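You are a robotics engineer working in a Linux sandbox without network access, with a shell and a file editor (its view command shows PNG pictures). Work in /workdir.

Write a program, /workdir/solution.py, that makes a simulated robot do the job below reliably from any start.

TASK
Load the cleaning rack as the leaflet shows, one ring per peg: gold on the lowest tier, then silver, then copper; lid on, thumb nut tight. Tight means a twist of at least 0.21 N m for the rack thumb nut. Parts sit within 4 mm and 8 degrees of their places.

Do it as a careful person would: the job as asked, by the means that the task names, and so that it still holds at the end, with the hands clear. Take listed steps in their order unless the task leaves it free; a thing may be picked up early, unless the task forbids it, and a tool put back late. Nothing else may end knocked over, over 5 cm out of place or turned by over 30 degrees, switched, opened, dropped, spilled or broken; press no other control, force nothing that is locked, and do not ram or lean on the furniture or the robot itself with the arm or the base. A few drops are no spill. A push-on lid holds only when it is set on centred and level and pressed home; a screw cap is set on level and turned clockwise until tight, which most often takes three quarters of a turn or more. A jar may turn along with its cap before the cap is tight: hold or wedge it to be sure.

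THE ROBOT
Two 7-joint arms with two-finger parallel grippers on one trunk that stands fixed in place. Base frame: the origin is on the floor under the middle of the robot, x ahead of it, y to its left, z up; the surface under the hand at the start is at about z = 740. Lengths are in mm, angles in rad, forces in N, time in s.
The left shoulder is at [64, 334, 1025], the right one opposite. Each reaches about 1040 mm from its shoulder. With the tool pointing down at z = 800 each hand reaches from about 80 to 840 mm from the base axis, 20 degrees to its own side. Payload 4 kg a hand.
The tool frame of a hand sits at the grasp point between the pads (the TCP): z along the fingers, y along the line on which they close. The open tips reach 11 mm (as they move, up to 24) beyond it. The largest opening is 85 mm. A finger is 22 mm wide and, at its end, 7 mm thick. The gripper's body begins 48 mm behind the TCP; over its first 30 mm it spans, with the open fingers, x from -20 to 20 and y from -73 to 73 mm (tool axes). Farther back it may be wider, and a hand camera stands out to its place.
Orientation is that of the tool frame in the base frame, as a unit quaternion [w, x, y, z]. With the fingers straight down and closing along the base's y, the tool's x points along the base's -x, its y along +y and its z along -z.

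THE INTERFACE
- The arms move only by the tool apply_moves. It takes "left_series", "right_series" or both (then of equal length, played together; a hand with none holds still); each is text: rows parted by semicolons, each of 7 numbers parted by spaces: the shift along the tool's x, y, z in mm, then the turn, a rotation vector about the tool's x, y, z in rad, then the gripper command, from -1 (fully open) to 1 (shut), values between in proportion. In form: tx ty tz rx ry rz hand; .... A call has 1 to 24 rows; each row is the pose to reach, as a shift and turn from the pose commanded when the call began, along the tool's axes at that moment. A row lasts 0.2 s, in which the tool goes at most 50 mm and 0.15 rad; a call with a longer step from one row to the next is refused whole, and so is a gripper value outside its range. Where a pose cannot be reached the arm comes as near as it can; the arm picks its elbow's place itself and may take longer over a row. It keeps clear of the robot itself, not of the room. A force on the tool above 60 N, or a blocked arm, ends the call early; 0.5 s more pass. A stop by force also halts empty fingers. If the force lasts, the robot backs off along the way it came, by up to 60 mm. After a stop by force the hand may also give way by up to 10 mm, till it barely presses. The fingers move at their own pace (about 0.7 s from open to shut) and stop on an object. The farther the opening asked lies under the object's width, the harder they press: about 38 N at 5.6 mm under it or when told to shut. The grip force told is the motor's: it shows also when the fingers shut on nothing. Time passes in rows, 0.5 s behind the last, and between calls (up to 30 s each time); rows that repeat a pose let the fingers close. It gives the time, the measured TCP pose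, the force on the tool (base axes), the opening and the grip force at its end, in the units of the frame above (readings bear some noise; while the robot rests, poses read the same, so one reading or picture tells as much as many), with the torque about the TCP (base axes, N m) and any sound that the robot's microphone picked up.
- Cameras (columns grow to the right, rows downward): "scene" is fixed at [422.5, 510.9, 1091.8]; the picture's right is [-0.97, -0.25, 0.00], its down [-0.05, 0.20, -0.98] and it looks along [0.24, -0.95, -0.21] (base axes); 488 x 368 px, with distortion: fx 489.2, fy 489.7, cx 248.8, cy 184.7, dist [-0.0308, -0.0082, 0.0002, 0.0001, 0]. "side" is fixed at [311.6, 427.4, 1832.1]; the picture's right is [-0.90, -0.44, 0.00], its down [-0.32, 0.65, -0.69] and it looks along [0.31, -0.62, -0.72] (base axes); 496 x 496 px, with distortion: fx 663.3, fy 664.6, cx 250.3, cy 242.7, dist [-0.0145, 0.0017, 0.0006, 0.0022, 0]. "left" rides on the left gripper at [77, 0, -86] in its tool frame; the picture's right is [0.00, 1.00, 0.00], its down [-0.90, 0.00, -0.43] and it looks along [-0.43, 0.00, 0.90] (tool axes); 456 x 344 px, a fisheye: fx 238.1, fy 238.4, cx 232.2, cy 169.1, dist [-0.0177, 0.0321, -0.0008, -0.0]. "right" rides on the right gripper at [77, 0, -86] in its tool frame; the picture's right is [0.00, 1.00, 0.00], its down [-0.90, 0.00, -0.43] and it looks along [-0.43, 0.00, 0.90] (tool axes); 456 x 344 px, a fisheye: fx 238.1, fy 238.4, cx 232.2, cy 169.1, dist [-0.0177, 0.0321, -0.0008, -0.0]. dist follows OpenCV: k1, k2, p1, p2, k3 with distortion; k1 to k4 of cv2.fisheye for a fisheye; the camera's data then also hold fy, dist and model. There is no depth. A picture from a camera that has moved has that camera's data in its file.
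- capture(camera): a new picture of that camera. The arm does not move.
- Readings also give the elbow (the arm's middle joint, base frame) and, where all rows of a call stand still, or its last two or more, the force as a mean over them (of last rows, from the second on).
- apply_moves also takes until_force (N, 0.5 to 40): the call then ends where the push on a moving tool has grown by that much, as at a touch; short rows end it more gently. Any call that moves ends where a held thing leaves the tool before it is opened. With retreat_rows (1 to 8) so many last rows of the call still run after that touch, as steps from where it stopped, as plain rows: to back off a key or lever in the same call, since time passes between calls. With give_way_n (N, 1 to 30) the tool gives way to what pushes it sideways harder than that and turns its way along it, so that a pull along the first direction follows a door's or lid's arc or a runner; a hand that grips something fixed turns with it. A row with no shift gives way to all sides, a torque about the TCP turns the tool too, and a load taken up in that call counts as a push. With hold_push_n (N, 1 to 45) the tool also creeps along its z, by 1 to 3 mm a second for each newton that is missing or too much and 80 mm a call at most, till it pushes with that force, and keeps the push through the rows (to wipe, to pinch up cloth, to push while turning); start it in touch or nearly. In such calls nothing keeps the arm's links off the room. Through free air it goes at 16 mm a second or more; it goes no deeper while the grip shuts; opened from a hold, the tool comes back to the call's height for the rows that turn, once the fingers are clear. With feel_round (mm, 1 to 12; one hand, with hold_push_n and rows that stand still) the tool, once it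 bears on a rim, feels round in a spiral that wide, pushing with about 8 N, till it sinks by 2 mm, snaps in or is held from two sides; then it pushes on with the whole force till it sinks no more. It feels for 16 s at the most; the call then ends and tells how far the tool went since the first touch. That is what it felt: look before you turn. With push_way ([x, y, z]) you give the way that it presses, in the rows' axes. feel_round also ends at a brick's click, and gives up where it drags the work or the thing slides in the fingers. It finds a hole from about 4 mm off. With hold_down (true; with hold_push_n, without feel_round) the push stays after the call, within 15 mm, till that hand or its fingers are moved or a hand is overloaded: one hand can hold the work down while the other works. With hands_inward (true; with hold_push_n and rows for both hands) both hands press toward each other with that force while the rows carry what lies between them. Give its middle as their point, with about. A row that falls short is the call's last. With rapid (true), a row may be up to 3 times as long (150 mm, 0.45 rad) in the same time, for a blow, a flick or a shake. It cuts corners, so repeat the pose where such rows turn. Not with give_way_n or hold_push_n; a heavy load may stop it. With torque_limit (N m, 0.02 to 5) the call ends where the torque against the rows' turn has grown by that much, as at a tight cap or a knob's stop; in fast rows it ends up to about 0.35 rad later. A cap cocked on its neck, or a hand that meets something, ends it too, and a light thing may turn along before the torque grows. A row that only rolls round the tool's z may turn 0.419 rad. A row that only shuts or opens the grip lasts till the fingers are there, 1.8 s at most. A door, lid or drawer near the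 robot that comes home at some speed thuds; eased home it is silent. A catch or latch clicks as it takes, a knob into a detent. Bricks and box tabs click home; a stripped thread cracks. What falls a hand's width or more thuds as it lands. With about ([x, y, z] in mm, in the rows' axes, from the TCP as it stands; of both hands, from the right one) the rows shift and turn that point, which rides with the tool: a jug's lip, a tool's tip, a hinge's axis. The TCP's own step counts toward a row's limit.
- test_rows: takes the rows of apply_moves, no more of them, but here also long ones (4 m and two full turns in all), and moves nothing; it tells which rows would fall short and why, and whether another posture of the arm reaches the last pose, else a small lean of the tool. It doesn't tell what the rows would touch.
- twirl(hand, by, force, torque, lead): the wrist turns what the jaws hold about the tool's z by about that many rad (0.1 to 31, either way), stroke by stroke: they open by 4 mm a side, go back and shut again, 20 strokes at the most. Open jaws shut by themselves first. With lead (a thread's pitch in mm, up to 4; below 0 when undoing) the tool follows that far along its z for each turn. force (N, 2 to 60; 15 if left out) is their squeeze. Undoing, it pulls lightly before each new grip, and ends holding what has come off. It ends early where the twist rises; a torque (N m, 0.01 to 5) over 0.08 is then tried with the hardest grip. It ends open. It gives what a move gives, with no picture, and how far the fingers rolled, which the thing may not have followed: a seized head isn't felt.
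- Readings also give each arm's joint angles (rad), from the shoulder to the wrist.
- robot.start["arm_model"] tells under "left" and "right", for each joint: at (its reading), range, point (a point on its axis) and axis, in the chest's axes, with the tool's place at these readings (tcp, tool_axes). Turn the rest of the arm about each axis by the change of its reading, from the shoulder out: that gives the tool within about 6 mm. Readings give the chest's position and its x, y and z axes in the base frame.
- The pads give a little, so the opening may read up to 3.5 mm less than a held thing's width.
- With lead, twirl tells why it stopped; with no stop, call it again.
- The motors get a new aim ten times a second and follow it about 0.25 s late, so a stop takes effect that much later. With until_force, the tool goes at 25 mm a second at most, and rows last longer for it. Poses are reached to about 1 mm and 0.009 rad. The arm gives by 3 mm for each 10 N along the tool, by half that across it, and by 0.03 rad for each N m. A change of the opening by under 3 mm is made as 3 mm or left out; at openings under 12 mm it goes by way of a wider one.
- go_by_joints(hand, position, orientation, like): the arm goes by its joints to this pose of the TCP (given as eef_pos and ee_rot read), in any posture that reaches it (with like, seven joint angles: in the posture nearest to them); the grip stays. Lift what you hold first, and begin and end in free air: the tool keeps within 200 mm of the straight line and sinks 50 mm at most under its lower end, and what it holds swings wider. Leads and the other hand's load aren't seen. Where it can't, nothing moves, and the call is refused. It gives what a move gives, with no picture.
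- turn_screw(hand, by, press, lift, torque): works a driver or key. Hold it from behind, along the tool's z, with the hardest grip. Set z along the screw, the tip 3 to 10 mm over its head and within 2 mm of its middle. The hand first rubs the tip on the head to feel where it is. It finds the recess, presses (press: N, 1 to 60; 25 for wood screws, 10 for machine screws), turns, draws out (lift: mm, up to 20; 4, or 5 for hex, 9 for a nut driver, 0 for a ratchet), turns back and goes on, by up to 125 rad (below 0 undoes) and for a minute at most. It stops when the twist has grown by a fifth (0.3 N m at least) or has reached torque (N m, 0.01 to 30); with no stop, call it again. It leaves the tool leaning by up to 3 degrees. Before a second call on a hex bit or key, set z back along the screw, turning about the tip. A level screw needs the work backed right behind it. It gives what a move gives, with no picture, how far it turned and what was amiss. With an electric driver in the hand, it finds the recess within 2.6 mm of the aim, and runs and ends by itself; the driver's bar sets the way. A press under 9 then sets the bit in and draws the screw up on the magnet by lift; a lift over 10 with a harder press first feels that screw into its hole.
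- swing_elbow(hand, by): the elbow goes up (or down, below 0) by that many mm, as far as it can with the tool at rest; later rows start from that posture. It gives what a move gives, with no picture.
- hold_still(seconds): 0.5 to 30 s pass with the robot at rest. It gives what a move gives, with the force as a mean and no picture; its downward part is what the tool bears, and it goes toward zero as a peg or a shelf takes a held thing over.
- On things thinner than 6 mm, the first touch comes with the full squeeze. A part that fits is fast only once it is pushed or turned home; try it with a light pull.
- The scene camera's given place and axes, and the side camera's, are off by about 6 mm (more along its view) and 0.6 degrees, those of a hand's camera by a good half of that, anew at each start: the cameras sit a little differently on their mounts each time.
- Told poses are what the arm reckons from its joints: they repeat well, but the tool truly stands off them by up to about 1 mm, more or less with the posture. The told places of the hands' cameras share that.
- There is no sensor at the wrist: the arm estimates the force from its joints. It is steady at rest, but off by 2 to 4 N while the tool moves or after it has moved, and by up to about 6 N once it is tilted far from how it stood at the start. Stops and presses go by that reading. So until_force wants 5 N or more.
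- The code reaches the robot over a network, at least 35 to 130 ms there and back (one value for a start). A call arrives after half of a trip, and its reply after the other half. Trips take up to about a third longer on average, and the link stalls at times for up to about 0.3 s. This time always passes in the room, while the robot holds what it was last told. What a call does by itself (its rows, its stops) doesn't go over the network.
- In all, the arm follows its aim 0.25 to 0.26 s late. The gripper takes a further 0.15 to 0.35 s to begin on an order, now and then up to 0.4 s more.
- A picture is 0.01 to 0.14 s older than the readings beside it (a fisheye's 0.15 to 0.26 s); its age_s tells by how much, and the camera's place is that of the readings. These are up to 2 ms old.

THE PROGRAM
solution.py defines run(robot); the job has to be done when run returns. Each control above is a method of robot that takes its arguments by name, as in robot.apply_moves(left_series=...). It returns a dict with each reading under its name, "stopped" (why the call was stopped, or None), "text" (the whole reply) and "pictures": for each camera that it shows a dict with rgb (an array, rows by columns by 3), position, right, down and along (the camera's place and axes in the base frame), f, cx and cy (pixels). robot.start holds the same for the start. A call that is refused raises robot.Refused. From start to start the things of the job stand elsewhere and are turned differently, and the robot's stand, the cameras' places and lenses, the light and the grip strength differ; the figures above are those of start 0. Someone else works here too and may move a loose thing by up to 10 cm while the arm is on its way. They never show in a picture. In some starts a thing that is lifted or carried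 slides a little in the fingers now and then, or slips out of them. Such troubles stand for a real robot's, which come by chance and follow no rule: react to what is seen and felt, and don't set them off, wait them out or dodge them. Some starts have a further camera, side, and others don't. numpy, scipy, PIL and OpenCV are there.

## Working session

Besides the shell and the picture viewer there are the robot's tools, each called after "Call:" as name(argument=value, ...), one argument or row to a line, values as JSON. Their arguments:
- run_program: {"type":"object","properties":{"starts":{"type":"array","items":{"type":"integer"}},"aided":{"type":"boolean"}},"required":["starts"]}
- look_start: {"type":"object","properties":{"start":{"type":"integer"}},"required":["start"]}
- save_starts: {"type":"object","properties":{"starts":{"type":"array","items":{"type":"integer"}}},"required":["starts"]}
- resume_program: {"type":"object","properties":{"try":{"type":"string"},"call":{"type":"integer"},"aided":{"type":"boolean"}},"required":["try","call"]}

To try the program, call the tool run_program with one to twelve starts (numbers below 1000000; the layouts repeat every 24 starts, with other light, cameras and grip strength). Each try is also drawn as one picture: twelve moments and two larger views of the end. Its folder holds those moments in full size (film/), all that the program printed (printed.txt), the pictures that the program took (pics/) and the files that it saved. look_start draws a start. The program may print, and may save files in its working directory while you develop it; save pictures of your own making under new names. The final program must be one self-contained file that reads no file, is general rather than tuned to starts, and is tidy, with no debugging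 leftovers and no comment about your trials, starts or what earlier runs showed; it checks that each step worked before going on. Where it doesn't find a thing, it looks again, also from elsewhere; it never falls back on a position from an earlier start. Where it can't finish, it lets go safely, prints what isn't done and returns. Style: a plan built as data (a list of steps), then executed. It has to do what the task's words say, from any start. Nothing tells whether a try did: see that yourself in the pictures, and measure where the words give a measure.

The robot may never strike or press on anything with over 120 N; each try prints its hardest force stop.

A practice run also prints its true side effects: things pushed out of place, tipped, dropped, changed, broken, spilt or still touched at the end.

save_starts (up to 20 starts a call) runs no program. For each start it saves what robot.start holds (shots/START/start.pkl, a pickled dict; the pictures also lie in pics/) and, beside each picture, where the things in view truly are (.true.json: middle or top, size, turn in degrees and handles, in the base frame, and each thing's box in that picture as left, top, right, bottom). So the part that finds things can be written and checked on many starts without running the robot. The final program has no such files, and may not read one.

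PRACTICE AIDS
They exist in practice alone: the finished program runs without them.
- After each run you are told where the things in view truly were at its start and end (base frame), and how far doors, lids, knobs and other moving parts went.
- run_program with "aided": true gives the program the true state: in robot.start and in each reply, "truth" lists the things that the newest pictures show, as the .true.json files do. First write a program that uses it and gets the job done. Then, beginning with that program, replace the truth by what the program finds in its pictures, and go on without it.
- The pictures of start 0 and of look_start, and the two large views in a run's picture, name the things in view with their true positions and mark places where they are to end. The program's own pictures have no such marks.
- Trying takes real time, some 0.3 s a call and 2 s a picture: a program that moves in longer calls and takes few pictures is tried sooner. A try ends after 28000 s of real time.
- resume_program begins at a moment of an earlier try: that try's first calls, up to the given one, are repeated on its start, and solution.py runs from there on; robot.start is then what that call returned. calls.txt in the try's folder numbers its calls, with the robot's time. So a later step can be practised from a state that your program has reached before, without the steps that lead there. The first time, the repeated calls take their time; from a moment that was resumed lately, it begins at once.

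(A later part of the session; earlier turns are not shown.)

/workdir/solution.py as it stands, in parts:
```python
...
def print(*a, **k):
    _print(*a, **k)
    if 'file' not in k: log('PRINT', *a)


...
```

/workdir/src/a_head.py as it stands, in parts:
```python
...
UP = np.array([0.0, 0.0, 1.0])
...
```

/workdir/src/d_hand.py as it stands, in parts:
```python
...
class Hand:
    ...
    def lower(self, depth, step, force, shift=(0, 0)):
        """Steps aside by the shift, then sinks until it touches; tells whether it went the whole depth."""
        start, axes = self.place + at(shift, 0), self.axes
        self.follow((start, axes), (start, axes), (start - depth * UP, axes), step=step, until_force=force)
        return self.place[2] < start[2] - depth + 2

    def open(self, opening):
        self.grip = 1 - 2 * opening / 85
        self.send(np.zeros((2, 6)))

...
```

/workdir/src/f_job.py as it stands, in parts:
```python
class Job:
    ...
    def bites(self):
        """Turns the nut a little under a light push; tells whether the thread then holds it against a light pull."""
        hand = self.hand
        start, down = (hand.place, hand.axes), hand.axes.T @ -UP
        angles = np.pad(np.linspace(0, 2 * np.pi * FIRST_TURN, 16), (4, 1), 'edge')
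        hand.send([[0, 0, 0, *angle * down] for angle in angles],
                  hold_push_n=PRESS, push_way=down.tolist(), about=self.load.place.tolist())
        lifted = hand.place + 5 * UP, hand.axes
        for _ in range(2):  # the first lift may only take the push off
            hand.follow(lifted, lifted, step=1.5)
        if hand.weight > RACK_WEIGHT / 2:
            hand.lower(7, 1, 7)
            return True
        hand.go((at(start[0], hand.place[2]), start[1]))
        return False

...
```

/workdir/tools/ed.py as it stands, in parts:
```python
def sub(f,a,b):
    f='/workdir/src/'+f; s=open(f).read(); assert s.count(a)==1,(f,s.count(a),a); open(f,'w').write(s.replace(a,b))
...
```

```bash
cd /workdir; python3 - <<'E'
exec(open('/workdir/tools/ed.py').read())
sub('f_job.py',"lifted = hand.place + 5 * UP, hand.axes","lifted = hand.place + 6 * UP, hand.axes")
sub('f_job.py',"hand.lower(7, 1, 7)","hand.lower(8, 1, 7)")
E
cat src/b_view.py src/c_spot.py src/e_bench.py
```

```text
class View:
    """A picture of the hand's fisheye camera, with its mount error taken out."""

    def __init__(self, picture, opening, mount):
        self.rgb = picture['rgb'].astype(np.float32)
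        self.blue = self.rgb[..., 2] - self.rgb[..., 0]
        self.grey = self.rgb.mean(2)
        self.focal = np.array([picture['f'], picture.get('fy', picture['f'])])
        self.middle = np.array([picture['cx'], picture['cy']])
        self.dist = np.r_[picture['dist'][3::-1], 1.0]
        self.told_place = np.array(picture['position'], float)
        u, _, vt = np.linalg.svd(np.array([picture[k] for k in ('right', 'down', 'along')]).T)
        self.told_axes = u @ vt
        self.remount(mount)
        self.clear = self._unhidden(opening)

    def remount(self, mount):
        self.mount, self.place = mount, self.told_place + self.told_axes @ mount[:3]
        self.axes = self.told_axes @ turn(mount[3:])
        return self

    def pixel(self, points):
        q = (np.asarray(points, float) - self.place) @ self.axes
        side = np.hypot(q[..., 0], q[..., 1]) + 1e-9
        angle = np.arctan2(side, q[..., 2])
        return q[..., :2] * (angle * np.polyval(self.dist, angle ** 2) / side)[..., None] * self.focal + self.middle

    def _unhidden(self, opening):
        """Mask of the pixels that neither the gripper nor the lens rim covers."""
        tool = self.told_axes @ np.array([[0, 1, 0], [-0.902, 0, -0.431], [-0.431, 0, 0.902]])
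        tcp = self.told_place - tool @ CAMERA
        half, tip = opening / 2, tip_reach(opening)
        hulls = [[(x, y, z) for x in (-20, 20) for y in (-30, 0, 30) for z in (-52, -100)]]
        for s in (-1, 1):
            hulls.append([(x, s * y, z) for x in (-11, 11) for y, z in
                          ((half, tip), (half + 8, tip), (half, tip - 40), (half + 15, tip - 40))])
            hulls.append([(x, s * y, z) for x in (-19, 19) for y, z in
                          ((half + 1, tip - 40), (half + 25, tip - 43), (6, -70), (62, -70))])
        hidden = np.zeros(self.grey.shape, np.uint8)
        for hull in hulls:
            cv2.fillConvexPoly(hidden, cv2.convexHull(self.pixel(tcp + np.array(hull) @ tool.T).astype(np.int32)), 1)
        rows, columns = np.indices(hidden.shape)
        hidden[np.hypot(columns - self.middle[0], rows - self.middle[1]) > 1.08 * self.focal[0]] = 1
        return 1.0 - cv2.dilate(hidden, np.ones((5, 5), np.uint8)).astype(np.float32)

    def sample(self, image, points):
        """Values of the image at a 2D array of points, and which of them are in sight."""
        uv = self.pixel(points).astype(np.float32)
        return (cv2.remap(image, uv, None, cv2.INTER_CUBIC, borderMode=cv2.BORDER_REPLICATE),
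                cv2.remap(self.clear, uv, None, cv2.INTER_LINEAR) > 0.99)

    def grain(self, point):
        """Size of a pixel at that point."""
        return np.linalg.norm(point - self.place) / self.focal[0]

    def slant(self, point):
        """The line of sight through the point, per unit of height."""
        return (point - self.place) / (point[2] - self.place[2])


def level_grid(centre, half, step):
    line = np.arange(-half, half + step / 2, step)
    x, y = np.meshgrid(line, line)
    return np.asarray(centre) + np.stack([x, y, np.zeros_like(x)], -1)


def find_circles(view, image, centre, reach, radii, count=1):
    """Level circles near the centre, best first, as (middle, share of the outline that is an edge)."""
    step = min(0.8 * view.grain(centre), max(radii) / 8)
    grid = level_grid(centre, reach + max(radii) + 3 * step, step)
    plan, seen = view.sample(image, grid)
    plan = cv2.GaussianBlur(plan, (0, 0), 0.8)
    gx, gy = (np.atleast_3d(cv2.Sobel(plan, -1, *way, scale=1 / 8)) for way in ((1, 0), (0, 1)))
    seen = cv2.erode(seen.astype(np.float32), np.ones((3, 3)))
    weight = seen / ((gx * gx + gy * gy).mean(2) + 1.5 ** 2)
    offsets = level_grid(np.zeros(3), (int(max(radii) / step) + 2) * step, step)
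    distance, angle = np.hypot(offsets[..., 0], offsets[..., 1]), np.arctan2(offsets[..., 1], offsets[..., 0])
    band = sum(np.exp(-((distance - r) / step) ** 2) / r for r in radii).astype(np.float32)
    band /= band.sum()

    def gather(field, kernel):
        return cv2.filter2D(field, -1, kernel.astype(np.float32), borderType=cv2.BORDER_CONSTANT)

    score = (gather((gx * gx - gy * gy).mean(2) * weight, band * np.cos(2 * angle))
             + gather((2 * gx * gy).mean(2) * weight, band * np.sin(2 * angle))) / np.maximum(gather(seen, band), 0.6)
    score[np.hypot(grid[..., 0] - centre[0], grid[..., 1] - centre[1]) > reach] = -1
    found = []
    for _ in range(count):
        best = np.unravel_index(score.argmax(), score.shape)
        found.append((grid[best], float(score[best])))
        cv2.circle(score, best[::-1], int(1.5 * max(radii) / step), -1, -1)
    return found


def fit_circle(view, image, centre, radii, reach=2.0):
    """Refines a level circle; gives its middle, how much larger it is, and the share of the outline that fits."""
    grain = view.grain(centre)
    ways = spoke(np.arange(0.0, 360.0, 4.0))
    terms = np.c_[ways[:, :2], np.ones(len(ways))]
    grown = 0.0
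    for window in (max(reach, 2 * grain), 2 * grain, 1.5 * grain):
        offsets = np.linspace(-window, window, 33)
        strength, seen = 0.0, True
        for radius in radii:
            points = centre + (radius + grown + offsets)[None, :, None] * ways[:, None]
            (outer, a), (inner, b) = (view.sample(image, points + s * grain * ways[:, None]) for s in (0.6, -0.6))
            strength = strength + np.linalg.norm(np.atleast_3d(outer - inner), axis=2)
            seen = seen & (a & b).all(1)
        peak = strength.argmax(1)
        good = seen & (peak > 0) & (peak < len(offsets) - 1) & (strength.max(1) > 4)
        if good.sum() < 12:
            return centre, grown, 0.0
        trust = good * np.sqrt(np.minimum(strength.max(1) / np.median(strength.max(1)[good]), 1.5))
        miss = offsets[peak]
        for scale in (4.0, 2.0, 1.0, 0.7, 0.5, 0.5):
            w = trust / np.sqrt(1 + (miss / (scale * grain)) ** 4)
            shift = np.linalg.lstsq(np.r_[terms * w[:, None], 0.1 * np.eye(3)], np.r_[offsets[peak] * w, 0, 0, 0], None)[0]
            miss = offsets[peak] - terms @ shift
        centre, grown = centre + at(shift, 0), grown + shift[2]
    return centre, grown, float((good & (np.abs(miss) < 0.6 * grain)).sum() / max(seen.sum(), 0.5 * len(ways)))


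def standing_out(view, image, spots, surroundings, rank):
    """For each row of spots, the share that is brighter than the surrounding point of that rank."""
    value, seen = view.sample(image, spots)
    lead = (value - np.sort([view.sample(image, points)[0] for points in surroundings], 0)[rank]).clip(0)
    return (lead / (lead + 6) * seen).sum(1) / np.maximum(seen.sum(1), seen.shape[1] / 2)


def peg_bearing(view, centre):
    """Bearing of a peg on the tier's plate, by its drain holes, its ribs and its pegs' light tips."""
    angles, thirds, blur = np.arange(0.0, 120.0, 0.5), np.array([0, 120, 240]), 1.2 * view.grain(centre)
    ways = spoke(np.arange(0, 360, 45))
    holes = np.stack([centre + radius * spoke(angles + angle) for radius, angle in TIER_HOLES], 1)
    pegs = centre + PEG_ORBIT * spoke(angles[:, None] + thirds)
    tips, along = pegs + (PEG_HEIGHT - PLATE) * UP, angles[:, None] + np.repeat(thirds + 60, 12)
    ribs = centre + UP + np.tile(np.linspace(14, 42, 12), 3)[:, None] * spoke(along)
    score = (standing_out(view, -view.blue, holes, [holes + (2 + blur) * way for way in ways], -2)
             + 0.7 * standing_out(view, view.grey, ribs, [ribs + (1.2 + blur) * spoke(along + a) for a in (-90, 90)], -1)
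             + 0.3 * standing_out(view, view.grey, tips, [pegs + 6 * (UP + way) for way in ways], 4))
    offsets = wrap(angles - angles[score.argmax()], 120)
    near = np.maximum(score - 0.7 * score.max(), 0) * (np.abs(offsets) < 4)
    return angles[score.argmax()] + near @ offsets / (near.sum() + 1e-9)


def colours(view, centre, inner, outer):
    """Colours of a level band round the centre; a single black one if it is hidden."""
    values, seen = view.sample(view.rgb, centre + np.linspace(inner, outer, 6)[:, None, None] * spoke(np.arange(0, 360, 6.0)))
    return values[seen].clip(0) if seen.mean() > 0.25 else np.zeros((1, 3))


def tint(view, centre, inner, outer):
    return np.median(colours(view, centre, inner, outer), 0)


def blueness(view, centre, inner, outer, percentile=75):
    band = colours(view, centre, inner, outer) + 1
    return np.percentile(np.log(band[:, 2] / band[:, 0]), percentile)


def ridge(view, centre, inner, outer):
    """Share of a level band that stands out both from what lies inside it and from what lies round it."""
    radii = (inner + outer) / 2 + np.array([-1, 0, 1]) * (0.62 * (outer - inner) + 1.3 * view.grain(centre))
    (inside, band, around), seen = view.sample(view.rgb, centre + radii[:, None, None] * spoke(np.arange(0, 360, 6.0)))
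    contrast = np.sqrt(((band - inside) * (band - around)).sum(1).clip(0))[seen.all(0)]
    return float((contrast / (contrast + 8)).sum() / max(len(contrast), 36))


@dataclass(eq=False)
class Part:
    kind: str
    place: np.ndarray  # middle of the underside
    score: float
    slant: np.ndarray  # line of sight
    higher: float = 0.0  # how much higher than its place its apparent size puts it
    turn: float = 0.0  # bearing of a peg, or of an inner hole of the lid
    metal: str = None

    def at_height(self, z):
        return self.place + self.slant * (z - self.place[2])


def discs(view, image, kind, centre, rise, reach, radii, count=1):
    """Parts near the centre that show a level circle of that size so far above their underside."""
    found = []
    for guess, edge in find_circles(view, image, centre + rise * UP, reach, radii, count if reach > 2 * max(radii) else 1):
        if edge > 0.25:
            middle, grown, share = fit_circle(view, image, guess, radii)
            score = edge * share * np.exp(-(grown / max(2.0, 3 * view.grain(middle) * (kind == 'ring'))) ** 2)
            higher = grown / (np.mean(radii) + grown) * (view.place[2] - middle[2])
            found.append(Part(kind, middle - rise * UP, score, view.slant(middle), higher))
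    return [part for part in found if part.score > 0.1]


def spot_stands(view, centre, reach):
    return [stand for stand in discs(view, view.rgb, 'stand', centre, BASE_HEIGHT - 0.5, reach, [BASE_RADIUS - 0.8], 6)
            if blueness(view, stand.place + BASE_HEIGHT * UP, 12, 42) < BLUE]


def spot_tiers(view, centre, reach):
    return [replace(tier, turn=peg_bearing(view, tier.place + PLATE * UP))
            for tier in discs(view, view.blue, 'tier', centre, PLATE / 2, reach, [TIER_RADIUS], 4)
            if blueness(view, tier.place + PLATE * UP, 12, 42) > BLUE]


def spot_nuts(view, centre, reach):
    found = []
    for nut in discs(view, view.rgb, 'nut', centre, NUT_HEIGHT - 1, reach, [NUT_RADIUS], 12):
        face, around = (tint(view, nut.place + (NUT_HEIGHT - 1) * UP, *band) for band in ((6, 12), (19, 23)))
        if face.max() < 1.5 * face.min() and face.sum() < 0.65 * around.sum():
            found.append(replace(nut, higher=nut.higher + 1))
    return found


def metal_at(view, top):
    """A ring's metal, judged by the half of its top that is least washed out by glare."""
    band = colours(view, top, *RING_FACE) + 1
    warmth = band[:, 0] / band[:, 2]
    red, green, blue = np.median(band[warmth >= np.median(warmth)], 0)
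    return 'silver' if red - blue < 0.33 * red else 'gold' if green - blue > 0.52 * (red - blue) else 'copper'


def spot_rings(view, centre, reach):
    found, rise = [], RING_HEIGHT - 0.5
    for ring in discs(view, view.rgb, 'ring', centre, rise, reach, [RING_BORE, RING_RADIUS], 14):
        top = ring.place + rise * UP
        if blueness(view, top, *RING_FACE, 50) < 0.53:
            ring.score *= 0.45 + 0.55 * ridge(view, top, RING_BORE, RING_RADIUS)
            found.append(replace(ring, metal=metal_at(view, top)))
    return found


def spot_lids(view, centre, reach):
    """Finds the lid by its holes and its bore, as its white rim may not stand out from the bench."""
    step = 0.7 * view.grain(centre)
    grid = level_grid(centre + PLATE * UP, reach + TIER_RADIUS, step)
    plan, seen = view.sample(view.grey, grid)
    dots = cv2.morphologyEx(plan, cv2.MORPH_BLACKHAT, np.ones((2 * int(3.5 / step) + 1,) * 2, np.uint8))
    seen = cv2.erode(seen.astype(np.float32), np.ones((5, 5)))
    dots = cv2.GaussianBlur(np.clip(dots - 4, 0, None) / (dots + 20), (0, 0), 0.7 / step) * seen
    edge = int(LID_HOLES[-1][0] / step) + 1
    span = len(grid) - 2 * edge

    def gather(field, angle, inward=0.0):
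        corners = (np.round((radius - inward) * spoke(angle + hole)[:2] / step).astype(int) + edge
                   for radius, hole in LID_HOLES)
        return sum(field[row:row + span, column:column + span] for column, row in corners)

    angles = np.arange(0, 60, 2.5)
    scores = np.stack([(gather(dots, a) - gather(dots, a, 6.0)) / np.maximum(gather(seen, a), 12) for a in angles])
    hub = view.sample(view.grey, grid + (LID_HEIGHT - PLATE) * UP)[0]
    bore = cv2.morphologyEx(hub, cv2.MORPH_BLACKHAT, np.ones((2 * int(7 / step) + 1,) * 2, np.uint8))
    scores += 0.3 * np.clip(cv2.GaussianBlur(bore, (0, 0), 1.5 / step) / 70 - 1.2, 0, 1)[edge:edge + span, edge:edge + span]
    best, row, column = np.unravel_index(scores.argmax(), scores.shape)
    middle, angle = grid[row + edge, column + edge], angles[best]
    for _ in range(3):
        terms, misses = [np.diag([0.05, 0.05, 0.05, 2.0])], [np.zeros(4)]
        for radius, hole in LID_HOLES:
            offsets = grid[row:row + 2 * edge, column:column + 2 * edge] - middle - radius * spoke(angle + hole)
            weight = dots[row:row + 2 * edge, column:column + 2 * edge] ** 2 * (np.linalg.norm(offsets, axis=2) < 3.5)
            trust = np.sqrt(weight.max())
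            outward, onward = spoke(angle + hole + np.array([0, 90]))[:, :2]
            terms.append(trust * np.c_[np.eye(2), np.radians(radius) * onward, radius * outward])
            misses.append(trust * np.tensordot(weight, offsets, 2)[:2] / (weight.sum() + 1e-9))
        shift = np.linalg.lstsq(np.vstack(terms), np.concatenate(misses), None)[0]
        middle, angle = middle + at(shift, 0), angle + shift[2]
    higher = shift[3] * (view.place[2] - middle[2]) + PLATE / 2
    lid = Part('lid', middle - PLATE * UP, float(scores.max()), view.slant(middle), higher, angle)
    return [lid] if lid.score > 0.3 else []


@dataclass(frozen=True)
class Kind:
    spot: object
    count: int
    radius: float
    height: float
    floors: tuple  # heights at which its underside may lie, the usual one first
    grip: float  # height of the fingertips above its underside
    width: float  # thickness at the grip


KINDS = {
    'tier': Kind(spot_tiers, 3, TIER_RADIUS, TIER_HEIGHT, (TABLE,), 14.0, 2 * HUB_RADIUS),
    'lid': Kind(spot_lids, 1, TIER_RADIUS, LID_HEIGHT, (TABLE,), 5.0, 2 * HUB_RADIUS),
    'nut': Kind(spot_nuts, 1, NUT_RADIUS, NUT_HEIGHT, (TABLE, TABLE + PAD_HEIGHT), 3.0, 2 * NUT_RADIUS),
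    'ring': Kind(spot_rings, 9, RING_RADIUS, RING_HEIGHT, (TABLE + POST_HEIGHT, TABLE + PAD_HEIGHT, TABLE),
                 -3.5, 2 * RING_RADIUS),
}


@dataclass(frozen=True)
class Grasp:
    heading: float
    width: float
    height: float = 0.0  # of the fingertips above the point taken
    aside: float = 0.0  # how far to the left of that point they close
    spread: float = 14.0  # how much wider they come down

    def pose(self, point):
        axes = attitude(self.heading, LEAN)
        return point + self.height * UP + self.aside * spoke(self.heading + 90) - axes @ lowest_corner(self.width), axes


def grasp_for(name, heading, side=0):
    """Across the part, or by a ring's wall on that side."""
    if side:
        return Grasp(heading, RING_RADIUS - RING_BORE, 3.0, side * (RING_RADIUS + RING_BORE) / 2, 7.0)
    return Grasp(heading, KINDS[name].width, KINDS[name].grip)


def seat(layers):
    """Height at which the next part rests on a rack with so many layers."""
    return TABLE + BASE_HEIGHT + TIER_HEIGHT * min(layers, 3) + LID_HEIGHT * (layers == 4)


def spot_rack(view, centre, reach, layers):
    """Sightings of the uppermost layer of a rack with so many layers."""
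    spot = (spot_stands, spot_tiers, spot_tiers, spot_tiers, spot_lids)[layers]
    return spot(view, at(centre, seat(layers - 1) if layers else TABLE), reach)


def clearest(sightings, least=0.0):
    return max((part for part in sightings if part.score > least), key=lambda part: part.score, default=None)


def posts_under(rings):
    """The pad's three by three posts if the rings show that grid, though one may lie beside its post."""
    if len(rings) == 9:
        xs, ys = (np.median(np.sort(values).reshape(3, 3), 1) for values in np.array(rings).T[:2])
        grid = [np.array([x, y, TABLE]) for x, y in product(xs, ys)]
        if sum(apart(post, ring) < 6 for post, ring in product(grid, rings)) >= 7:
            return grid
    return rings


def merge(sightings):
    """One part for each cluster of sightings on the bench, the surest first."""
    clusters = []
    for part in sorted(sightings, key=lambda part: -part.score):
        if (part.place[:2] > BENCH[0]).all() and (part.place[:2] < BENCH[1]).all():
            home = next((cluster for cluster in clusters if apart(cluster[0].place, part.place) < 16), None)
            clusters.append([part]) if home is None else home.append(part)
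    parts = [replace(cluster[0], score=np.linalg.norm([part.score for part in cluster[:3]])) for cluster in clusters]
    return sorted((part for part in parts if part.score > 0.22), key=lambda part: -part.score)
```

```bash
cd /workdir; python3 tools/build.py final; cp solution.py versions_final_b.py; python3 -m pyflakes solution.py 2>/dev/null; awk 'length>130' solution.py | wc -l; grep -n "DEV\|truth\|open(\|pickle" solution.py | grep -v "hand.open\|def open" ; python3 -c "
import random
random.seed(77)
ls=list(range(24)); random.shuffle(ls)
ns=[24*random.randrange(4000,41000)+l for l in ls]
print(ns[:12]); print(ns[12:])"
```

```text
final 1135 lines
0
[383632, 617381, 601646, 280499, 233113, 962634, 505507, 935873, 834700, 418392, 450829, 397500]
[209062, 223343, 410762, 976964, 784359, 943377, 216003, 253053, 429511, 613278, 234034, 245288]
```

Call:
run_program(
  starts=[383632,617381,601646,280499,233113,962634,505507,935873,834700,418392,450829,397500],
)

```text
start 383632: the program ran to its end; ended at 943 s after 468 calls; force stops 0; side effects: none; picture: runs/062_start383632/film.png
truly, at the start (base frame, mm): cleaning rack stand middle [750.0, -380.0, 807.0], turned 131.0 degrees; peg tier middle [570.0, -593.0, 756.0], turned 13.0 degrees; plain gold ring middle [640.0, -178.0, 760.0], turned -90.0 degrees; plain gold ring middle [695.0, -282.0, 760.0], turned -90.0 degrees; plain gold ring middle [750.0, -230.0, 760.0], turned -90.0 degrees; peg tier middle [704.0, -528.0, 756.0], turned -70.0 degrees; plain silver ring middle [640.0, -230.0, 760.0], turned -90.0 degrees; plain silver ring middle [695.0, -178.0, 760.0], turned -90.0 degrees; plain silver ring middle [750.0, -282.0, 760.0], turned -90.0 degrees; peg tier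 middle [820.0, -545.0, 756.0], turned -40.0 degrees; plain copper ring middle [640.0, -282.0, 760.0], turned -90.0 degrees; plain copper ring middle [695.0, -230.0, 760.0], turned -90.0 degrees; plain copper ring middle [750.0, -178.0, 760.0], turned -90.0 degrees; rack lid middle [566.0, -438.0, 749.0], turned -129.0 degrees; rack thumb nut middle [542.0, -268.0, 749.0], turned 109.0 degrees; transformer cover middle [565.0, -720.0, 766.0], turned -90.0 degrees
truly, at the end (base frame, mm): cleaning rack stand middle [736.0, -426.0, 807.0], turned 124.0 degrees; peg tier middle [736.0, -426.0, 829.0], turned -166.0 degrees; plain gold ring middle [766.0, -436.0, 759.0], turned 75.0 degrees; plain gold ring middle [729.0, -395.0, 759.0], turned -169.0 degrees; plain gold ring middle [713.0, -447.0, 759.0], turned -45.0 degrees; peg tier middle [736.0, -426.0, 798.0], turned -169.0 degrees; plain silver ring middle [730.0, -395.0, 790.0], turned -166.0 degrees; plain silver ring middle [766.0, -435.0, 790.0], turned 77.0 degrees; plain silver ring middle [713.0, -447.0, 790.0], turned -44.0 degrees; peg tier middle [736.0, -426.0, 767.0], turned 73.0 degrees; plain copper ring middle [715.0, -448.0, 821.0], turned -96.0 degrees; plain copper ring middle [767.0, -435.0, 821.0], turned 29.0 degrees; plain copper ring middle [729.0, -395.0, 821.0], turned 150.0 degrees; rack lid middle [736.0, -426.0, 853.0], turned -106.0 degrees; rack thumb nut middle [736.0, -426.0, 871.0], turned 60.0 degrees; rouge bar middle [585.0, -65.0, 767.0], turned -96.0 degrees
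The rack is loaded and the nut took 0.30 N m.

start 617381: the program ran to its end; ended at 914 s after 471 calls; force stops 0; side effects: none; picture: runs/062_start617381/film.png
truly, at the start (base frame, mm): cleaning rack stand middle [690.0, -449.0, 807.0], turned -8.0 degrees; peg tier middle [567.0, -646.0, 756.0], turned -51.0 degrees; plain gold ring middle [640.0, -228.0, 760.0], turned -90.0 degrees; plain gold ring middle [695.0, -332.0, 760.0], turned -90.0 degrees; plain gold ring middle [750.0, -280.0, 760.0], turned -90.0 degrees; peg tier middle [808.0, -469.0, 756.0], turned -90.0 degrees; plain silver ring middle [640.0, -280.0, 760.0], turned -90.0 degrees; plain silver ring middle [695.0, -228.0, 760.0], turned -90.0 degrees; plain silver ring middle [750.0, -332.0, 760.0], turned -90.0 degrees; peg tier middle [762.0, -648.0, 756.0], turned 20.0 degrees; plain copper ring middle [640.0, -332.0, 760.0], turned -90.0 degrees; plain copper ring middle [695.0, -279.0, 760.0], turned -88.0 degrees; plain copper ring middle [751.0, -229.0, 760.0], turned -87.0 degrees; rack lid middle [570.0, -448.0, 749.0], turned 6.0 degrees; rack thumb nut middle [565.0, -236.0, 749.0], turned 60.0 degrees; rouge bar middle [585.0, -115.0, 767.0], turned -96.0 degrees
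truly, at the end (base frame, mm): cleaning rack stand middle [690.0, -449.0, 807.0], turned -8.0 degrees; peg tier middle [689.0, -448.0, 829.0], turned 77.0 degrees; plain gold ring middle [721.0, -454.0, 759.0], turned 81.0 degrees; plain gold ring middle [680.0, -420.0, 759.0], turned -165.0 degrees; plain gold ring middle [669.0, -471.0, 759.0], turned -41.0 degrees; peg tier middle [690.0, -448.0, 767.0], turned -161.0 degrees; plain silver ring middle [720.0, -454.0, 790.0], turned 82.0 degrees; plain silver ring middle [679.0, -420.0, 790.0], turned 151.0 degrees; plain silver ring middle [669.0, -472.0, 790.0], turned 4.0 degrees; peg tier middle [689.0, -449.0, 798.0], turned -41.0 degrees; plain copper ring middle [681.0, -419.0, 821.0], turned -164.0 degrees; plain copper ring middle [668.0, -470.0, 821.0], turned -86.0 degrees; plain copper ring middle [720.0, -457.0, 821.0], turned 34.0 degrees; rack lid middle [689.0, -449.0, 853.0], turned 16.0 degrees; rack thumb nut middle [690.0, -449.0, 871.0], turned 14.0 degrees; rouge bar middle [585.0, -115.0, 767.0], turned -96.0 degrees
The rack is loaded and the nut took 0.26 N m.

start 601646: the program ran to its end; ended at 893 s after 465 calls; force stops 0; side effects: none; picture: runs/062_start601646/film.png
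truly, at the start (base frame, mm): cleaning rack stand middle [765.0, -343.0, 807.0], turned -118.0 degrees; peg tier middle [564.0, -518.0, 756.0], turned -84.0 degrees; plain gold ring middle [640.0, -128.0, 760.0], turned -90.0 degrees; plain gold ring middle [695.0, -232.0, 760.0], turned -90.0 degrees; plain gold ring middle [750.0, -180.0, 760.0], turned -90.0 degrees; peg tier middle [697.0, -539.0, 756.0], turned -65.0 degrees; plain silver ring middle [640.0, -180.0, 760.0], turned -90.0 degrees; plain silver ring middle [695.0, -128.0, 760.0], turned -90.0 degrees; plain silver ring middle [750.0, -232.0, 760.0], turned -90.0 degrees; peg tier middle [820.0, -505.0, 756.0], turned -34.0 degrees; plain copper ring middle [640.0, -232.0, 760.0], turned -90.0 degrees; plain copper ring middle [695.0, -180.0, 760.0], turned -90.0 degrees; plain copper ring middle [750.0, -128.0, 760.0], turned -90.0 degrees; rack lid middle [553.0, -347.0, 749.0], turned -39.0 degrees; rack thumb nut middle [541.0, -225.0, 749.0], turned 82.0 degrees; rouge bar middle [585.0, -15.0, 767.0], turned -96.0 degrees
truly, at the end (base frame, mm): cleaning rack stand middle [741.0, -350.0, 807.0], turned -119.0 degrees; peg tier middle [742.0, -351.0, 829.0], turned -152.0 degrees; plain gold ring middle [727.0, -323.0, 759.0], turned 162.0 degrees; plain gold ring middle [725.0, -377.0, 759.0], turned -33.0 degrees; plain gold ring middle [772.0, -351.0, 759.0], turned 88.0 degrees; peg tier middle [741.0, -351.0, 798.0], turned -152.0 degrees; plain silver ring middle [726.0, -323.0, 790.0], turned -149.0 degrees; plain silver ring middle [773.0, -351.0, 790.0], turned 42.0 degrees; plain silver ring middle [724.0, -378.0, 790.0], turned -34.0 degrees; peg tier middle [741.0, -351.0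, 767.0], turned -152.0 degrees; plain copper ring middle [725.0, -378.0, 821.0], turned -78.0 degrees; plain copper ring middle [727.0, -324.0, 821.0], turned 163.0 degrees; plain copper ring middle [774.0, -352.0, 821.0], turned 42.0 degrees; rack lid middle [741.0, -351.0, 853.0], turned -32.0 degrees; rack thumb nut middle [741.0, -350.0, 871.0], turned 42.0 degrees; transformer cover middle [565.0, -670.0, 766.0], turned -90.0 degrees
The rack is loaded and the nut took 0.31 N m.

start 280499: the program ran to its end; ended at 920 s after 458 calls; force stops 0; side effects: none; picture: runs/062_start280499/film.png
truly, at the start (base frame, mm): cleaning rack stand middle [705.0, -390.0, 807.0], turned -85.0 degrees; peg tier middle [545.0, -495.0, 756.0], turned 130.0 degrees; plain gold ring middle [640.0, -178.0, 760.0], turned -90.0 degrees; plain gold ring middle [695.0, -282.0, 760.0], turned -90.0 degrees; plain gold ring middle [750.0, -230.0, 760.0], turned -90.0 degrees; peg tier middle [691.0, -529.0, 756.0], turned -73.0 degrees; plain silver ring middle [640.0, -230.0, 760.0], turned -90.0 degrees; plain silver ring middle [695.0, -178.0, 760.0], turned -90.0 degrees; plain silver ring middle [750.0, -282.0, 760.0], turned -90.0 degrees; peg tier middle [820.0, -545.0, 756.0], turned -40.0 degrees; plain copper ring middle [640.0, -282.0, 760.0], turned -90.0 degrees; plain copper ring middle [695.0, -230.0, 760.0], turned -90.0 degrees; plain copper ring middle [750.0, -178.0, 760.0], turned -90.0 degrees; rack lid middle [553.0, -334.0, 749.0], turned 64.0 degrees; rack thumb nut middle [831.0, -375.0, 749.0], turned -70.0 degrees; transformer cover middle [565.0, -720.0, 766.0], turned -90.0 degrees
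truly, at the end (base frame, mm): cleaning rack stand middle [703.0, -385.0, 807.0], turned -82.0 degrees; peg tier middle [703.0, -384.0, 798.0], turned -36.0 degrees; plain gold ring middle [687.0, -410.0, 759.0], turned -31.0 degrees; plain gold ring middle [690.0, -357.0, 759.0], turned -162.0 degrees; plain gold ring middle [735.0, -385.0, 759.0], turned 88.0 degrees; peg tier middle [704.0, -385.0, 767.0], turned -153.0 degrees; plain silver ring middle [690.0, -356.0, 790.0], turned -153.0 degrees; plain silver ring middle [734.0, -387.0, 790.0], turned 84.0 degrees; plain silver ring middle [684.0, -409.0, 790.0], turned 9.0 degrees; peg tier middle [703.0, -385.0, 829.0], turned -158.0 degrees; plain copper ring middle [734.0, -388.0, 821.0], turned 82.0 degrees; plain copper ring middle [691.0, -357.0, 821.0], turned -157.0 degrees; plain copper ring middle [685.0, -409.0, 821.0], turned -44.0 degrees; rack lid middle [703.0, -384.0, 853.0], turned 81.0 degrees; rack thumb nut middle [703.0, -385.0, 871.0], turned -31.0 degrees; rouge bar middle [585.0, -65.0, 767.0], turned -96.0 degrees
The rack is loaded and the nut took 0.30 N m.

start 233113: the program ran to its end; ended at 925 s after 482 calls; force stops 0; side effects: none; picture: runs/062_start233113/film.png
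truly, at the start (base frame, mm): cleaning rack stand middle [732.0, -424.0, 807.0], turned -86.0 degrees; peg tier middle [565.0, -580.0, 756.0], turned 45.0 degrees; plain gold ring middle [640.0, -228.0, 760.0], turned -90.0 degrees; plain gold ring middle [695.0, -332.0, 760.0], turned -90.0 degrees; plain gold ring middle [750.0, -280.0, 760.0], turned -90.0 degrees; peg tier middle [705.0, -595.0, 756.0], turned -65.0 degrees; plain silver ring middle [640.0, -280.0, 760.0], turned -90.0 degrees; plain silver ring middle [695.0, -228.0, 760.0], turned -90.0 degrees; plain silver ring middle [750.0, -332.0, 760.0], turned -90.0 degrees; peg tier middle [820.0, -595.0, 756.0], turned -40.0 degrees; plain copper ring middle [640.0, -332.0, 760.0], turned -90.0 degrees; plain copper ring middle [695.0, -280.0, 760.0], turned -90.0 degrees; plain copper ring middle [750.0, -228.0, 760.0], turned -90.0 degrees; rack lid middle [569.0, -430.0, 749.0], turned -94.0 degrees; rack thumb nut middle [832.0, -380.0, 749.0], turned -30.0 degrees; rouge bar middle [585.0, -115.0, 767.0], turned -96.0 degrees
truly, at the end (base frame, mm): cleaning rack stand middle [737.0, -429.0, 807.0], turned -90.0 degrees; peg tier middle [737.0, -430.0, 829.0], turned -43.0 degrees; plain gold ring middle [768.0, -436.0, 759.0], turned 84.0 degrees; plain gold ring middle [727.0, -401.0, 759.0], turned -171.0 degrees; plain gold ring middle [716.0, -452.0, 759.0], turned -42.0 degrees; peg tier middle [737.0, -429.0, 767.0], turned -163.0 degrees; plain silver ring middle [716.0, -452.0, 790.0], turned -91.0 degrees; plain silver ring middle [766.0, -436.0, 790.0], turned 79.0 degrees; plain silver ring middle [727.0, -399.0, 790.0], turned -118.0 degrees; peg tier middle [737.0, -429.0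, 798.0], turned -163.0 degrees; plain copper ring middle [716.0, -452.0, 821.0], turned -92.0 degrees; plain copper ring middle [728.0, -401.0, 821.0], turned -162.0 degrees; plain copper ring middle [767.0, -437.0, 821.0], turned 75.0 degrees; rack lid middle [737.0, -429.0, 853.0], turned -104.0 degrees; rack thumb nut middle [737.0, -429.0, 871.0], turned 1.0 degrees; rouge bar middle [585.0, -115.0, 767.0], turned -96.0 degrees
The rack is loaded and the nut took 0.30 N m.

start 962634: the program ran to its end; ended at 973 s after 499 calls; force stops 0; side effects: none; picture: runs/062_start962634/film.png
truly, at the start (base frame, mm): cleaning rack stand middle [770.0, -439.0, 807.0], turned 114.0 degrees; peg tier middle [563.0, -563.0, 756.0], turned -127.0 degrees; plain gold ring middle [640.0, -228.0, 760.0], turned -90.0 degrees; plain gold ring middle [695.0, -332.0, 760.0], turned -90.0 degrees; plain gold ring middle [750.0, -280.0, 760.0], turned -90.0 degrees; peg tier middle [705.0, -595.0, 756.0], turned -65.0 degrees; plain silver ring middle [640.0, -280.0, 760.0], turned -90.0 degrees; plain silver ring middle [695.0, -228.0, 760.0], turned -90.0 degrees; plain silver ring middle [750.0, -332.0, 760.0], turned -90.0 degrees; peg tier middle [820.0, -595.0, 756.0], turned -40.0 degrees; plain copper ring middle [640.0, -332.0, 760.0], turned -90.0 degrees; plain copper ring middle [695.0, -280.0, 760.0], turned -90.0 degrees; plain copper ring middle [750.0, -228.0, 760.0], turned -90.0 degrees; rack lid middle [555.0, -417.0, 749.0], turned 117.0 degrees; rack thumb nut middle [532.0, -262.0, 749.0], turned 120.0 degrees; rouge bar middle [585.0, -115.0, 767.0], turned -96.0 degrees
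truly, at the end (base frame, mm): cleaning rack stand middle [738.0, -440.0, 807.0], turned 100.0 degrees; peg tier middle [738.0, -440.0, 829.0], turned 67.0 degrees; plain gold ring middle [767.0, -454.0, 759.0], turned 69.0 degrees; plain gold ring middle [713.0, -460.0, 759.0], turned -57.0 degrees; plain gold ring middle [734.0, -411.0, 759.0], turned -173.0 degrees; peg tier middle [738.0, -441.0, 798.0], turned -173.0 degrees; plain silver ring middle [714.0, -459.0, 790.0], turned -51.0 degrees; plain silver ring middle [735.0, -410.0, 790.0], turned -169.0 degrees; plain silver ring middle [767.0, -452.0, 790.0], turned 66.0 degrees; peg tier middle [738.0, -441.0, 767.0], turned 67.0 degrees; plain copper ring middle [767.0, -452.0, 821.0], turned 18.0 degrees; plain copper ring middle [734.0, -410.0, 821.0], turned 142.0 degrees; plain copper ring middle [714.0, -458.0, 821.0], turned -98.0 degrees; rack lid middle [738.0, -440.0, 853.0], turned 127.0 degrees; rack thumb nut middle [738.0, -440.0, 871.0], turned 61.0 degrees; rouge bar middle [585.0, -115.0, 767.0], turned -96.0 degrees
The rack is loaded and the nut took 0.29 N m.

start 505507: the program ran to its end; ended at 889 s after 466 calls; force stops 0; side effects: none; picture: runs/062_start505507/film.png
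truly, at the start (base frame, mm): cleaning rack stand middle [741.0, -376.0, 807.0], turned -146.0 degrees; peg tier middle [572.0, -550.0, 756.0], turned 101.0 degrees; plain gold ring middle [640.0, -178.0, 760.0], turned -90.0 degrees; plain gold ring middle [695.0, -282.0, 760.0], turned -90.0 degrees; plain gold ring middle [750.0, -230.0, 760.0], turned -90.0 degrees; peg tier middle [702.0, -530.0, 756.0], turned -74.0 degrees; plain silver ring middle [640.0, -230.0, 760.0], turned -90.0 degrees; plain silver ring middle [695.0, -178.0, 760.0], turned -90.0 degrees; plain silver ring middle [750.0, -282.0, 760.0], turned -90.0 degrees; peg tier middle [820.0, -545.0, 756.0], turned -40.0 degrees; plain copper ring middle [640.0, -283.0, 760.0], turned -68.0 degrees; plain copper ring middle [695.0, -230.0, 760.0], turned -90.0 degrees; plain copper ring middle [750.0, -178.0, 760.0], turned -90.0 degrees; rack lid middle [564.0, -411.0, 749.0], turned 40.0 degrees; rack thumb nut middle [841.0, -240.0, 749.0], turned -119.0 degrees; rouge bar middle [585.0, -65.0, 767.0], turned -96.0 degrees
truly, at the end (base frame, mm): cleaning rack stand middle [743.0, -379.0, 807.0], turned -148.0 degrees; peg tier middle [743.0, -380.0, 829.0], turned -36.0 degrees; plain gold ring middle [731.0, -352.0, 759.0], turned -155.0 degrees; plain gold ring middle [774.0, -383.0, 759.0], turned 74.0 degrees; plain gold ring middle [724.0, -405.0, 759.0], turned -32.0 degrees; peg tier middle [742.0, -380.0, 767.0], turned -157.0 degrees; plain silver ring middle [775.0, -384.0, 790.0], turned 83.0 degrees; plain silver ring middle [731.0, -352.0, 790.0], turned -157.0 degrees; plain silver ring middle [724.0, -405.0, 790.0], turned 12.0 degrees; peg tier middle [743.0, -380.0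, 798.0], turned -158.0 degrees; plain copper ring middle [725.0, -405.0, 821.0], turned -66.0 degrees; plain copper ring middle [731.0, -351.0, 821.0], turned 159.0 degrees; plain copper ring middle [775.0, -383.0, 821.0], turned 79.0 degrees; rack lid middle [743.0, -380.0, 853.0], turned 24.0 degrees; rack thumb nut middle [743.0, -379.0, 871.0], turned -164.0 degrees; rouge bar middle [585.0, -65.0, 767.0], turned -96.0 degrees
The rack is loaded and the nut took 0.33 N m.

start 935873: the program ran to its end; ended at 945 s after 470 calls; force stops 0; side effects: none; picture: runs/062_start935873/film.png
truly, at the start (base frame, mm): cleaning rack stand middle [693.0, -359.0, 807.0], turned 176.0 degrees; peg tier middle [672.0, -528.0, 756.0], turned -98.0 degrees; plain gold ring middle [640.0, -128.0, 760.0], turned -90.0 degrees; plain gold ring middle [695.0, -232.0, 760.0], turned -90.0 degrees; plain gold ring middle [750.0, -180.0, 760.0], turned -90.0 degrees; peg tier middle [819.0, -354.0, 756.0], turned 83.0 degrees; plain silver ring middle [640.0, -180.0, 760.0], turned -90.0 degrees; plain silver ring middle [695.0, -127.0, 760.0], turned -93.0 degrees; plain silver ring middle [750.0, -232.0, 760.0], turned -90.0 degrees; peg tier middle [805.0, -534.0, 756.0], turned -52.0 degrees; plain copper ring middle [640.0, -232.0, 760.0], turned -90.0 degrees; plain copper ring middle [695.0, -180.0, 760.0], turned -90.0 degrees; plain copper ring middle [750.0, -128.0, 760.0], turned -90.0 degrees; rack lid middle [568.0, -351.0, 749.0], turned -178.0 degrees; rack thumb nut middle [559.0, -203.0, 749.0], turned -97.0 degrees; transformer cover middle [565.0, -670.0, 766.0], turned -90.0 degrees
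truly, at the end (base frame, mm): cleaning rack stand middle [695.0, -358.0, 807.0], turned 173.0 degrees; peg tier middle [695.0, -357.0, 798.0], turned -157.0 degrees; plain gold ring middle [677.0, -382.0, 759.0], turned -33.0 degrees; plain gold ring middle [726.0, -360.0, 759.0], turned 81.0 degrees; plain gold ring middle [683.0, -329.0, 759.0], turned 156.0 degrees; peg tier middle [695.0, -357.0, 767.0], turned -36.0 degrees; plain silver ring middle [683.0, -329.0, 790.0], turned -157.0 degrees; plain silver ring middle [675.0, -382.0, 790.0], turned -38.0 degrees; plain silver ring middle [726.0, -361.0, 790.0], turned 90.0 degrees; peg tier middle [695.0, -357.0, 829.0], turned -157.0 degrees; plain copper ring middle [677.0, -382.0, 821.0], turned -41.0 degrees; plain copper ring middle [727.0, -360.0, 821.0], turned 40.0 degrees; plain copper ring middle [684.0, -329.0, 821.0], turned 157.0 degrees; rack lid middle [695.0, -358.0, 853.0], turned -157.0 degrees; rack thumb nut middle [695.0, -358.0, 871.0], turned -148.0 degrees; transformer cover middle [565.0, -670.0, 766.0], turned -90.0 degrees
The rack is loaded and the nut took 0.35 N m.

start 834700: the program ran to its end; ended at 924 s after 480 calls; force stops 0; side effects: none; picture: runs/062_start834700/film.png
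truly, at the start (base frame, mm): cleaning rack stand middle [782.0, -314.0, 807.0], turned 100.0 degrees; peg tier middle [540.0, -540.0, 756.0], turned 131.0 degrees; plain gold ring middle [640.0, -128.0, 760.0], turned -90.0 degrees; plain gold ring middle [695.0, -232.0, 760.0], turned -90.0 degrees; plain gold ring middle [730.0, -176.0, 756.0], turned -93.0 degrees; peg tier middle [688.0, -446.0, 756.0], turned -72.0 degrees; plain silver ring middle [640.0, -180.0, 760.0], turned -90.0 degrees; plain silver ring middle [695.0, -128.0, 760.0], turned -90.0 degrees; plain silver ring middle [750.0, -232.0, 760.0], turned -90.0 degrees; peg tier middle [820.0, -495.0, 756.0], turned -40.0 degrees; plain copper ring middle [640.0, -232.0, 760.0], turned -90.0 degrees; plain copper ring middle [695.0, -180.0, 760.0], turned -90.0 degrees; plain copper ring middle [750.0, -128.0, 760.0], turned -90.0 degrees; rack lid middle [538.0, -312.0, 749.0], turned -62.0 degrees; rack thumb nut middle [551.0, -196.0, 749.0], turned 115.0 degrees; rouge bar middle [585.0, -15.0, 767.0], turned -96.0 degrees
truly, at the end (base frame, mm): cleaning rack stand middle [740.0, -321.0, 807.0], turned 105.0 degrees; peg tier middle [740.0, -321.0, 829.0], turned -26.0 degrees; plain gold ring middle [771.0, -316.0, 759.0], turned 100.0 degrees; plain gold ring middle [721.0, -295.0, 759.0], turned -150.0 degrees; plain gold ring middle [728.0, -348.0, 759.0], turned -13.0 degrees; peg tier middle [740.0, -320.0, 767.0], turned -144.0 degrees; plain silver ring middle [728.0, -349.0, 790.0], turned -73.0 degrees; plain silver ring middle [721.0, -296.0, 790.0], turned -144.0 degrees; plain silver ring middle [771.0, -318.0, 790.0], turned 141.0 degrees; peg tier middle [740.0,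 -320.0, 798.0], turned 95.0 degrees; plain copper ring middle [727.0, -348.0, 821.0], turned -74.0 degrees; plain copper ring middle [771.0, -319.0, 821.0], turned 50.0 degrees; plain copper ring middle [722.0, -295.0, 821.0], turned 168.0 degrees; rack lid middle [740.0, -321.0, 853.0], turned -87.0 degrees; rack thumb nut middle [740.0, -321.0, 871.0], turned 74.0 degrees; transformer cover middle [565.0, -670.0, 766.0], turned -90.0 degrees
The rack is loaded and the nut took 0.32 N m.

start 418392: the program ran to its end; ended at 930 s after 497 calls; force stops 0; side effects: none; picture: runs/062_start418392/film.png
truly, at the start (base frame, mm): cleaning rack stand middle [784.0, -379.0, 807.0], turned 85.0 degrees; peg tier middle [579.0, -580.0, 756.0], turned -89.0 degrees; plain gold ring middle [640.0, -178.0, 760.0], turned -90.0 degrees; plain gold ring middle [696.0, -282.0, 760.0], turned -88.0 degrees; plain gold ring middle [750.0, -230.0, 760.0], turned -90.0 degrees; peg tier middle [705.0, -545.0, 756.0], turned -65.0 degrees; plain silver ring middle [640.0, -230.0, 760.0], turned -90.0 degrees; plain silver ring middle [695.0, -178.0, 760.0], turned -90.0 degrees; plain silver ring middle [750.0, -282.0, 760.0], turned -90.0 degrees; peg tier middle [820.0, -545.0, 756.0], turned -40.0 degrees; plain copper ring middle [640.0, -282.0, 760.0], turned -90.0 degrees; plain copper ring middle [695.0, -230.0, 760.0], turned -90.0 degrees; plain copper ring middle [750.0, -178.0, 760.0], turned -90.0 degrees; rack lid middle [635.0, -384.0, 749.0], turned 94.0 degrees; rack thumb nut middle [568.0, -275.0, 749.0], turned -124.0 degrees; rouge bar middle [585.0, -65.0, 767.0], turned -96.0 degrees
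truly, at the end (base frame, mm): cleaning rack stand middle [742.0, -378.0, 807.0], turned 83.0 degrees; peg tier middle [742.0, -378.0, 829.0], turned -155.0 degrees; plain gold ring middle [773.0, -381.0, 759.0], turned 86.0 degrees; plain gold ring middle [724.0, -402.0, 759.0], turned -36.0 degrees; plain gold ring middle [730.0, -349.0, 759.0], turned -155.0 degrees; peg tier middle [742.0, -377.0, 798.0], turned -155.0 degrees; plain silver ring middle [730.0, -349.0, 790.0], turned 158.0 degrees; plain silver ring middle [774.0, -380.0, 790.0], turned 39.0 degrees; plain silver ring middle [725.0, -403.0, 790.0], turned -35.0 degrees; peg tier middle [742.0, -377.0, 767.0], turned 85.0 degrees; plain copper ring middle [730.0, -350.0, 821.0], turned 157.0 degrees; plain copper ring middle [774.0, -380.0, 821.0], turned 41.0 degrees; plain copper ring middle [726.0, -403.0, 821.0], turned -80.0 degrees; rack lid middle [742.0, -378.0, 853.0], turned 85.0 degrees; rack thumb nut middle [742.0, -378.0, 871.0], turned 154.0 degrees; rouge bar middle [585.0, -65.0, 767.0], turned -96.0 degrees
thumb nut on the rod: not yet (the rack is not where it was)
The rack is loaded and the nut took 0.32 N m.

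start 450829: the program ran to its end; ended at 950 s after 483 calls; force stops 0; side effects: none; picture: runs/062_start450829/film.png
truly, at the start (base frame, mm): cleaning rack stand middle [685.0, -403.0, 807.0], turned 157.0 degrees; peg tier middle [571.0, -584.0, 756.0], turned 18.0 degrees; plain gold ring middle [640.0, -178.0, 760.0], turned -90.0 degrees; plain gold ring middle [695.0, -282.0, 760.0], turned -90.0 degrees; plain gold ring middle [750.0, -230.0, 760.0], turned -90.0 degrees; peg tier middle [705.0, -545.0, 756.0], turned -65.0 degrees; plain silver ring middle [640.0, -230.0, 760.0], turned -90.0 degrees; plain silver ring middle [696.0, -177.0, 760.0], turned -93.0 degrees; plain silver ring middle [750.0, -282.0, 760.0], turned -90.0 degrees; peg tier middle [829.0, -559.0, 756.0], turned 3.0 degrees; plain copper ring middle [640.0, -282.0, 760.0], turned -90.0 degrees; plain copper ring middle [695.0, -230.0, 760.0], turned -90.0 degrees; plain copper ring middle [750.0, -178.0, 760.0], turned -90.0 degrees; rack lid middle [544.0, -221.0, 749.0], turned -165.0 degrees; rack thumb nut middle [808.0, -421.0, 749.0], turned -111.0 degrees; transformer cover middle [565.0, -720.0, 766.0], turned -90.0 degrees
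truly, at the end (base frame, mm): cleaning rack stand middle [687.0, -398.0, 807.0], turned 152.0 degrees; peg tier middle [687.0, -398.0, 829.0], turned -43.0 degrees; plain gold ring middle [677.0, -367.0, 759.0], turned 148.0 degrees; plain gold ring middle [718.0, -403.0, 759.0], turned 74.0 degrees; plain gold ring middle [667.0, -420.0, 759.0], turned -41.0 degrees; peg tier middle [687.0, -398.0, 767.0], turned -162.0 degrees; plain silver ring middle [717.0, -404.0, 790.0], turned 82.0 degrees; plain silver ring middle [678.0, -368.0, 790.0], turned -160.0 degrees; plain silver ring middle [666.0, -420.0, 790.0], turned 2.0 degrees; peg tier middle [686.0, -397.0, 798.0], turned -163.0 degrees; plain copper ring middle [666.0, -420.0, 821.0], turned -43.0 degrees; plain copper ring middle [718.0, -403.0, 821.0], turned 35.0 degrees; plain copper ring middle [678.0, -367.0, 821.0], turned 152.0 degrees; rack lid middle [686.0, -398.0, 853.0], turned -164.0 degrees; rack thumb nut middle [687.0, -398.0, 871.0], turned 146.0 degrees; rouge bar middle [585.0, -65.0, 767.0], turned -96.0 degrees
The rack is loaded and the nut took 0.28 N m.

start 397500: the program ran to its end; ended at 1010 s after 518 calls; force stops 0; side effects: none; picture: runs/062_start397500/film.png
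truly, at the start (base frame, mm): cleaning rack stand middle [751.0, -370.0, 807.0], turned 67.0 degrees; peg tier middle [573.0, -506.0, 756.0], turned -92.0 degrees; plain gold ring middle [640.0, -178.0, 760.0], turned -90.0 degrees; plain gold ring middle [695.0, -282.0, 760.0], turned -90.0 degrees; plain gold ring middle [750.0, -230.0, 760.0], turned -90.0 degrees; peg tier middle [697.0, -534.0, 756.0], turned -71.0 degrees; plain silver ring middle [640.0, -230.0, 760.0], turned -90.0 degrees; plain silver ring middle [695.0, -178.0, 760.0], turned -90.0 degrees; plain silver ring middle [750.0, -282.0, 760.0], turned -90.0 degrees; peg tier middle [820.0, -545.0, 756.0], turned -40.0 degrees; plain copper ring middle [640.0, -282.0, 760.0], turned -90.0 degrees; plain copper ring middle [695.0, -230.0, 760.0], turned -90.0 degrees; plain copper ring middle [750.0, -178.0, 760.0], turned -90.0 degrees; rack lid middle [569.0, -369.0, 749.0], turned -103.0 degrees; rack thumb nut middle [550.0, -253.0, 749.0], turned -8.0 degrees; transformer cover middle [565.0, -720.0, 766.0], turned -90.0 degrees
truly, at the end (base frame, mm): cleaning rack stand middle [747.0, -375.0, 807.0], turned 58.0 degrees; peg tier middle [747.0, -375.0, 798.0], turned 77.0 degrees; plain gold ring middle [738.0, -346.0, 759.0], turned -160.0 degrees; plain gold ring middle [727.0, -399.0, 759.0], turned -45.0 degrees; plain gold ring middle [778.0, -382.0, 759.0], turned 78.0 degrees; peg tier middle [747.0, -375.0, 829.0], turned -165.0 degrees; plain silver ring middle [738.0, -346.0, 790.0], turned -162.0 degrees; plain silver ring middle [727.0, -398.0, 790.0], turned -42.0 degrees; peg tier middle [747.0, -375.0, 767.0], turned 78.0 degrees; plain copper ring middle [740.0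, -346.0, 821.0], turned 147.0 degrees; plain copper ring middle [778.0, -383.0, 821.0], turned 30.0 degrees; plain copper ring middle [725.0, -397.0, 821.0], turned -47.0 degrees; rack lid middle [747.0, -375.0, 853.0], turned -105.0 degrees; rack thumb nut middle [747.0, -375.0, 871.0], turned -63.0 degrees; rouge bar middle [585.0, -65.0, 767.0], turned -96.0 degrees; rouge bar middle [670.0, -65.0, 767.0], turned -81.0 degrees
tier 2 on the rod: not yet (the tier is not where it was)
The rack is loaded and the nut took 0.33 N m.
```

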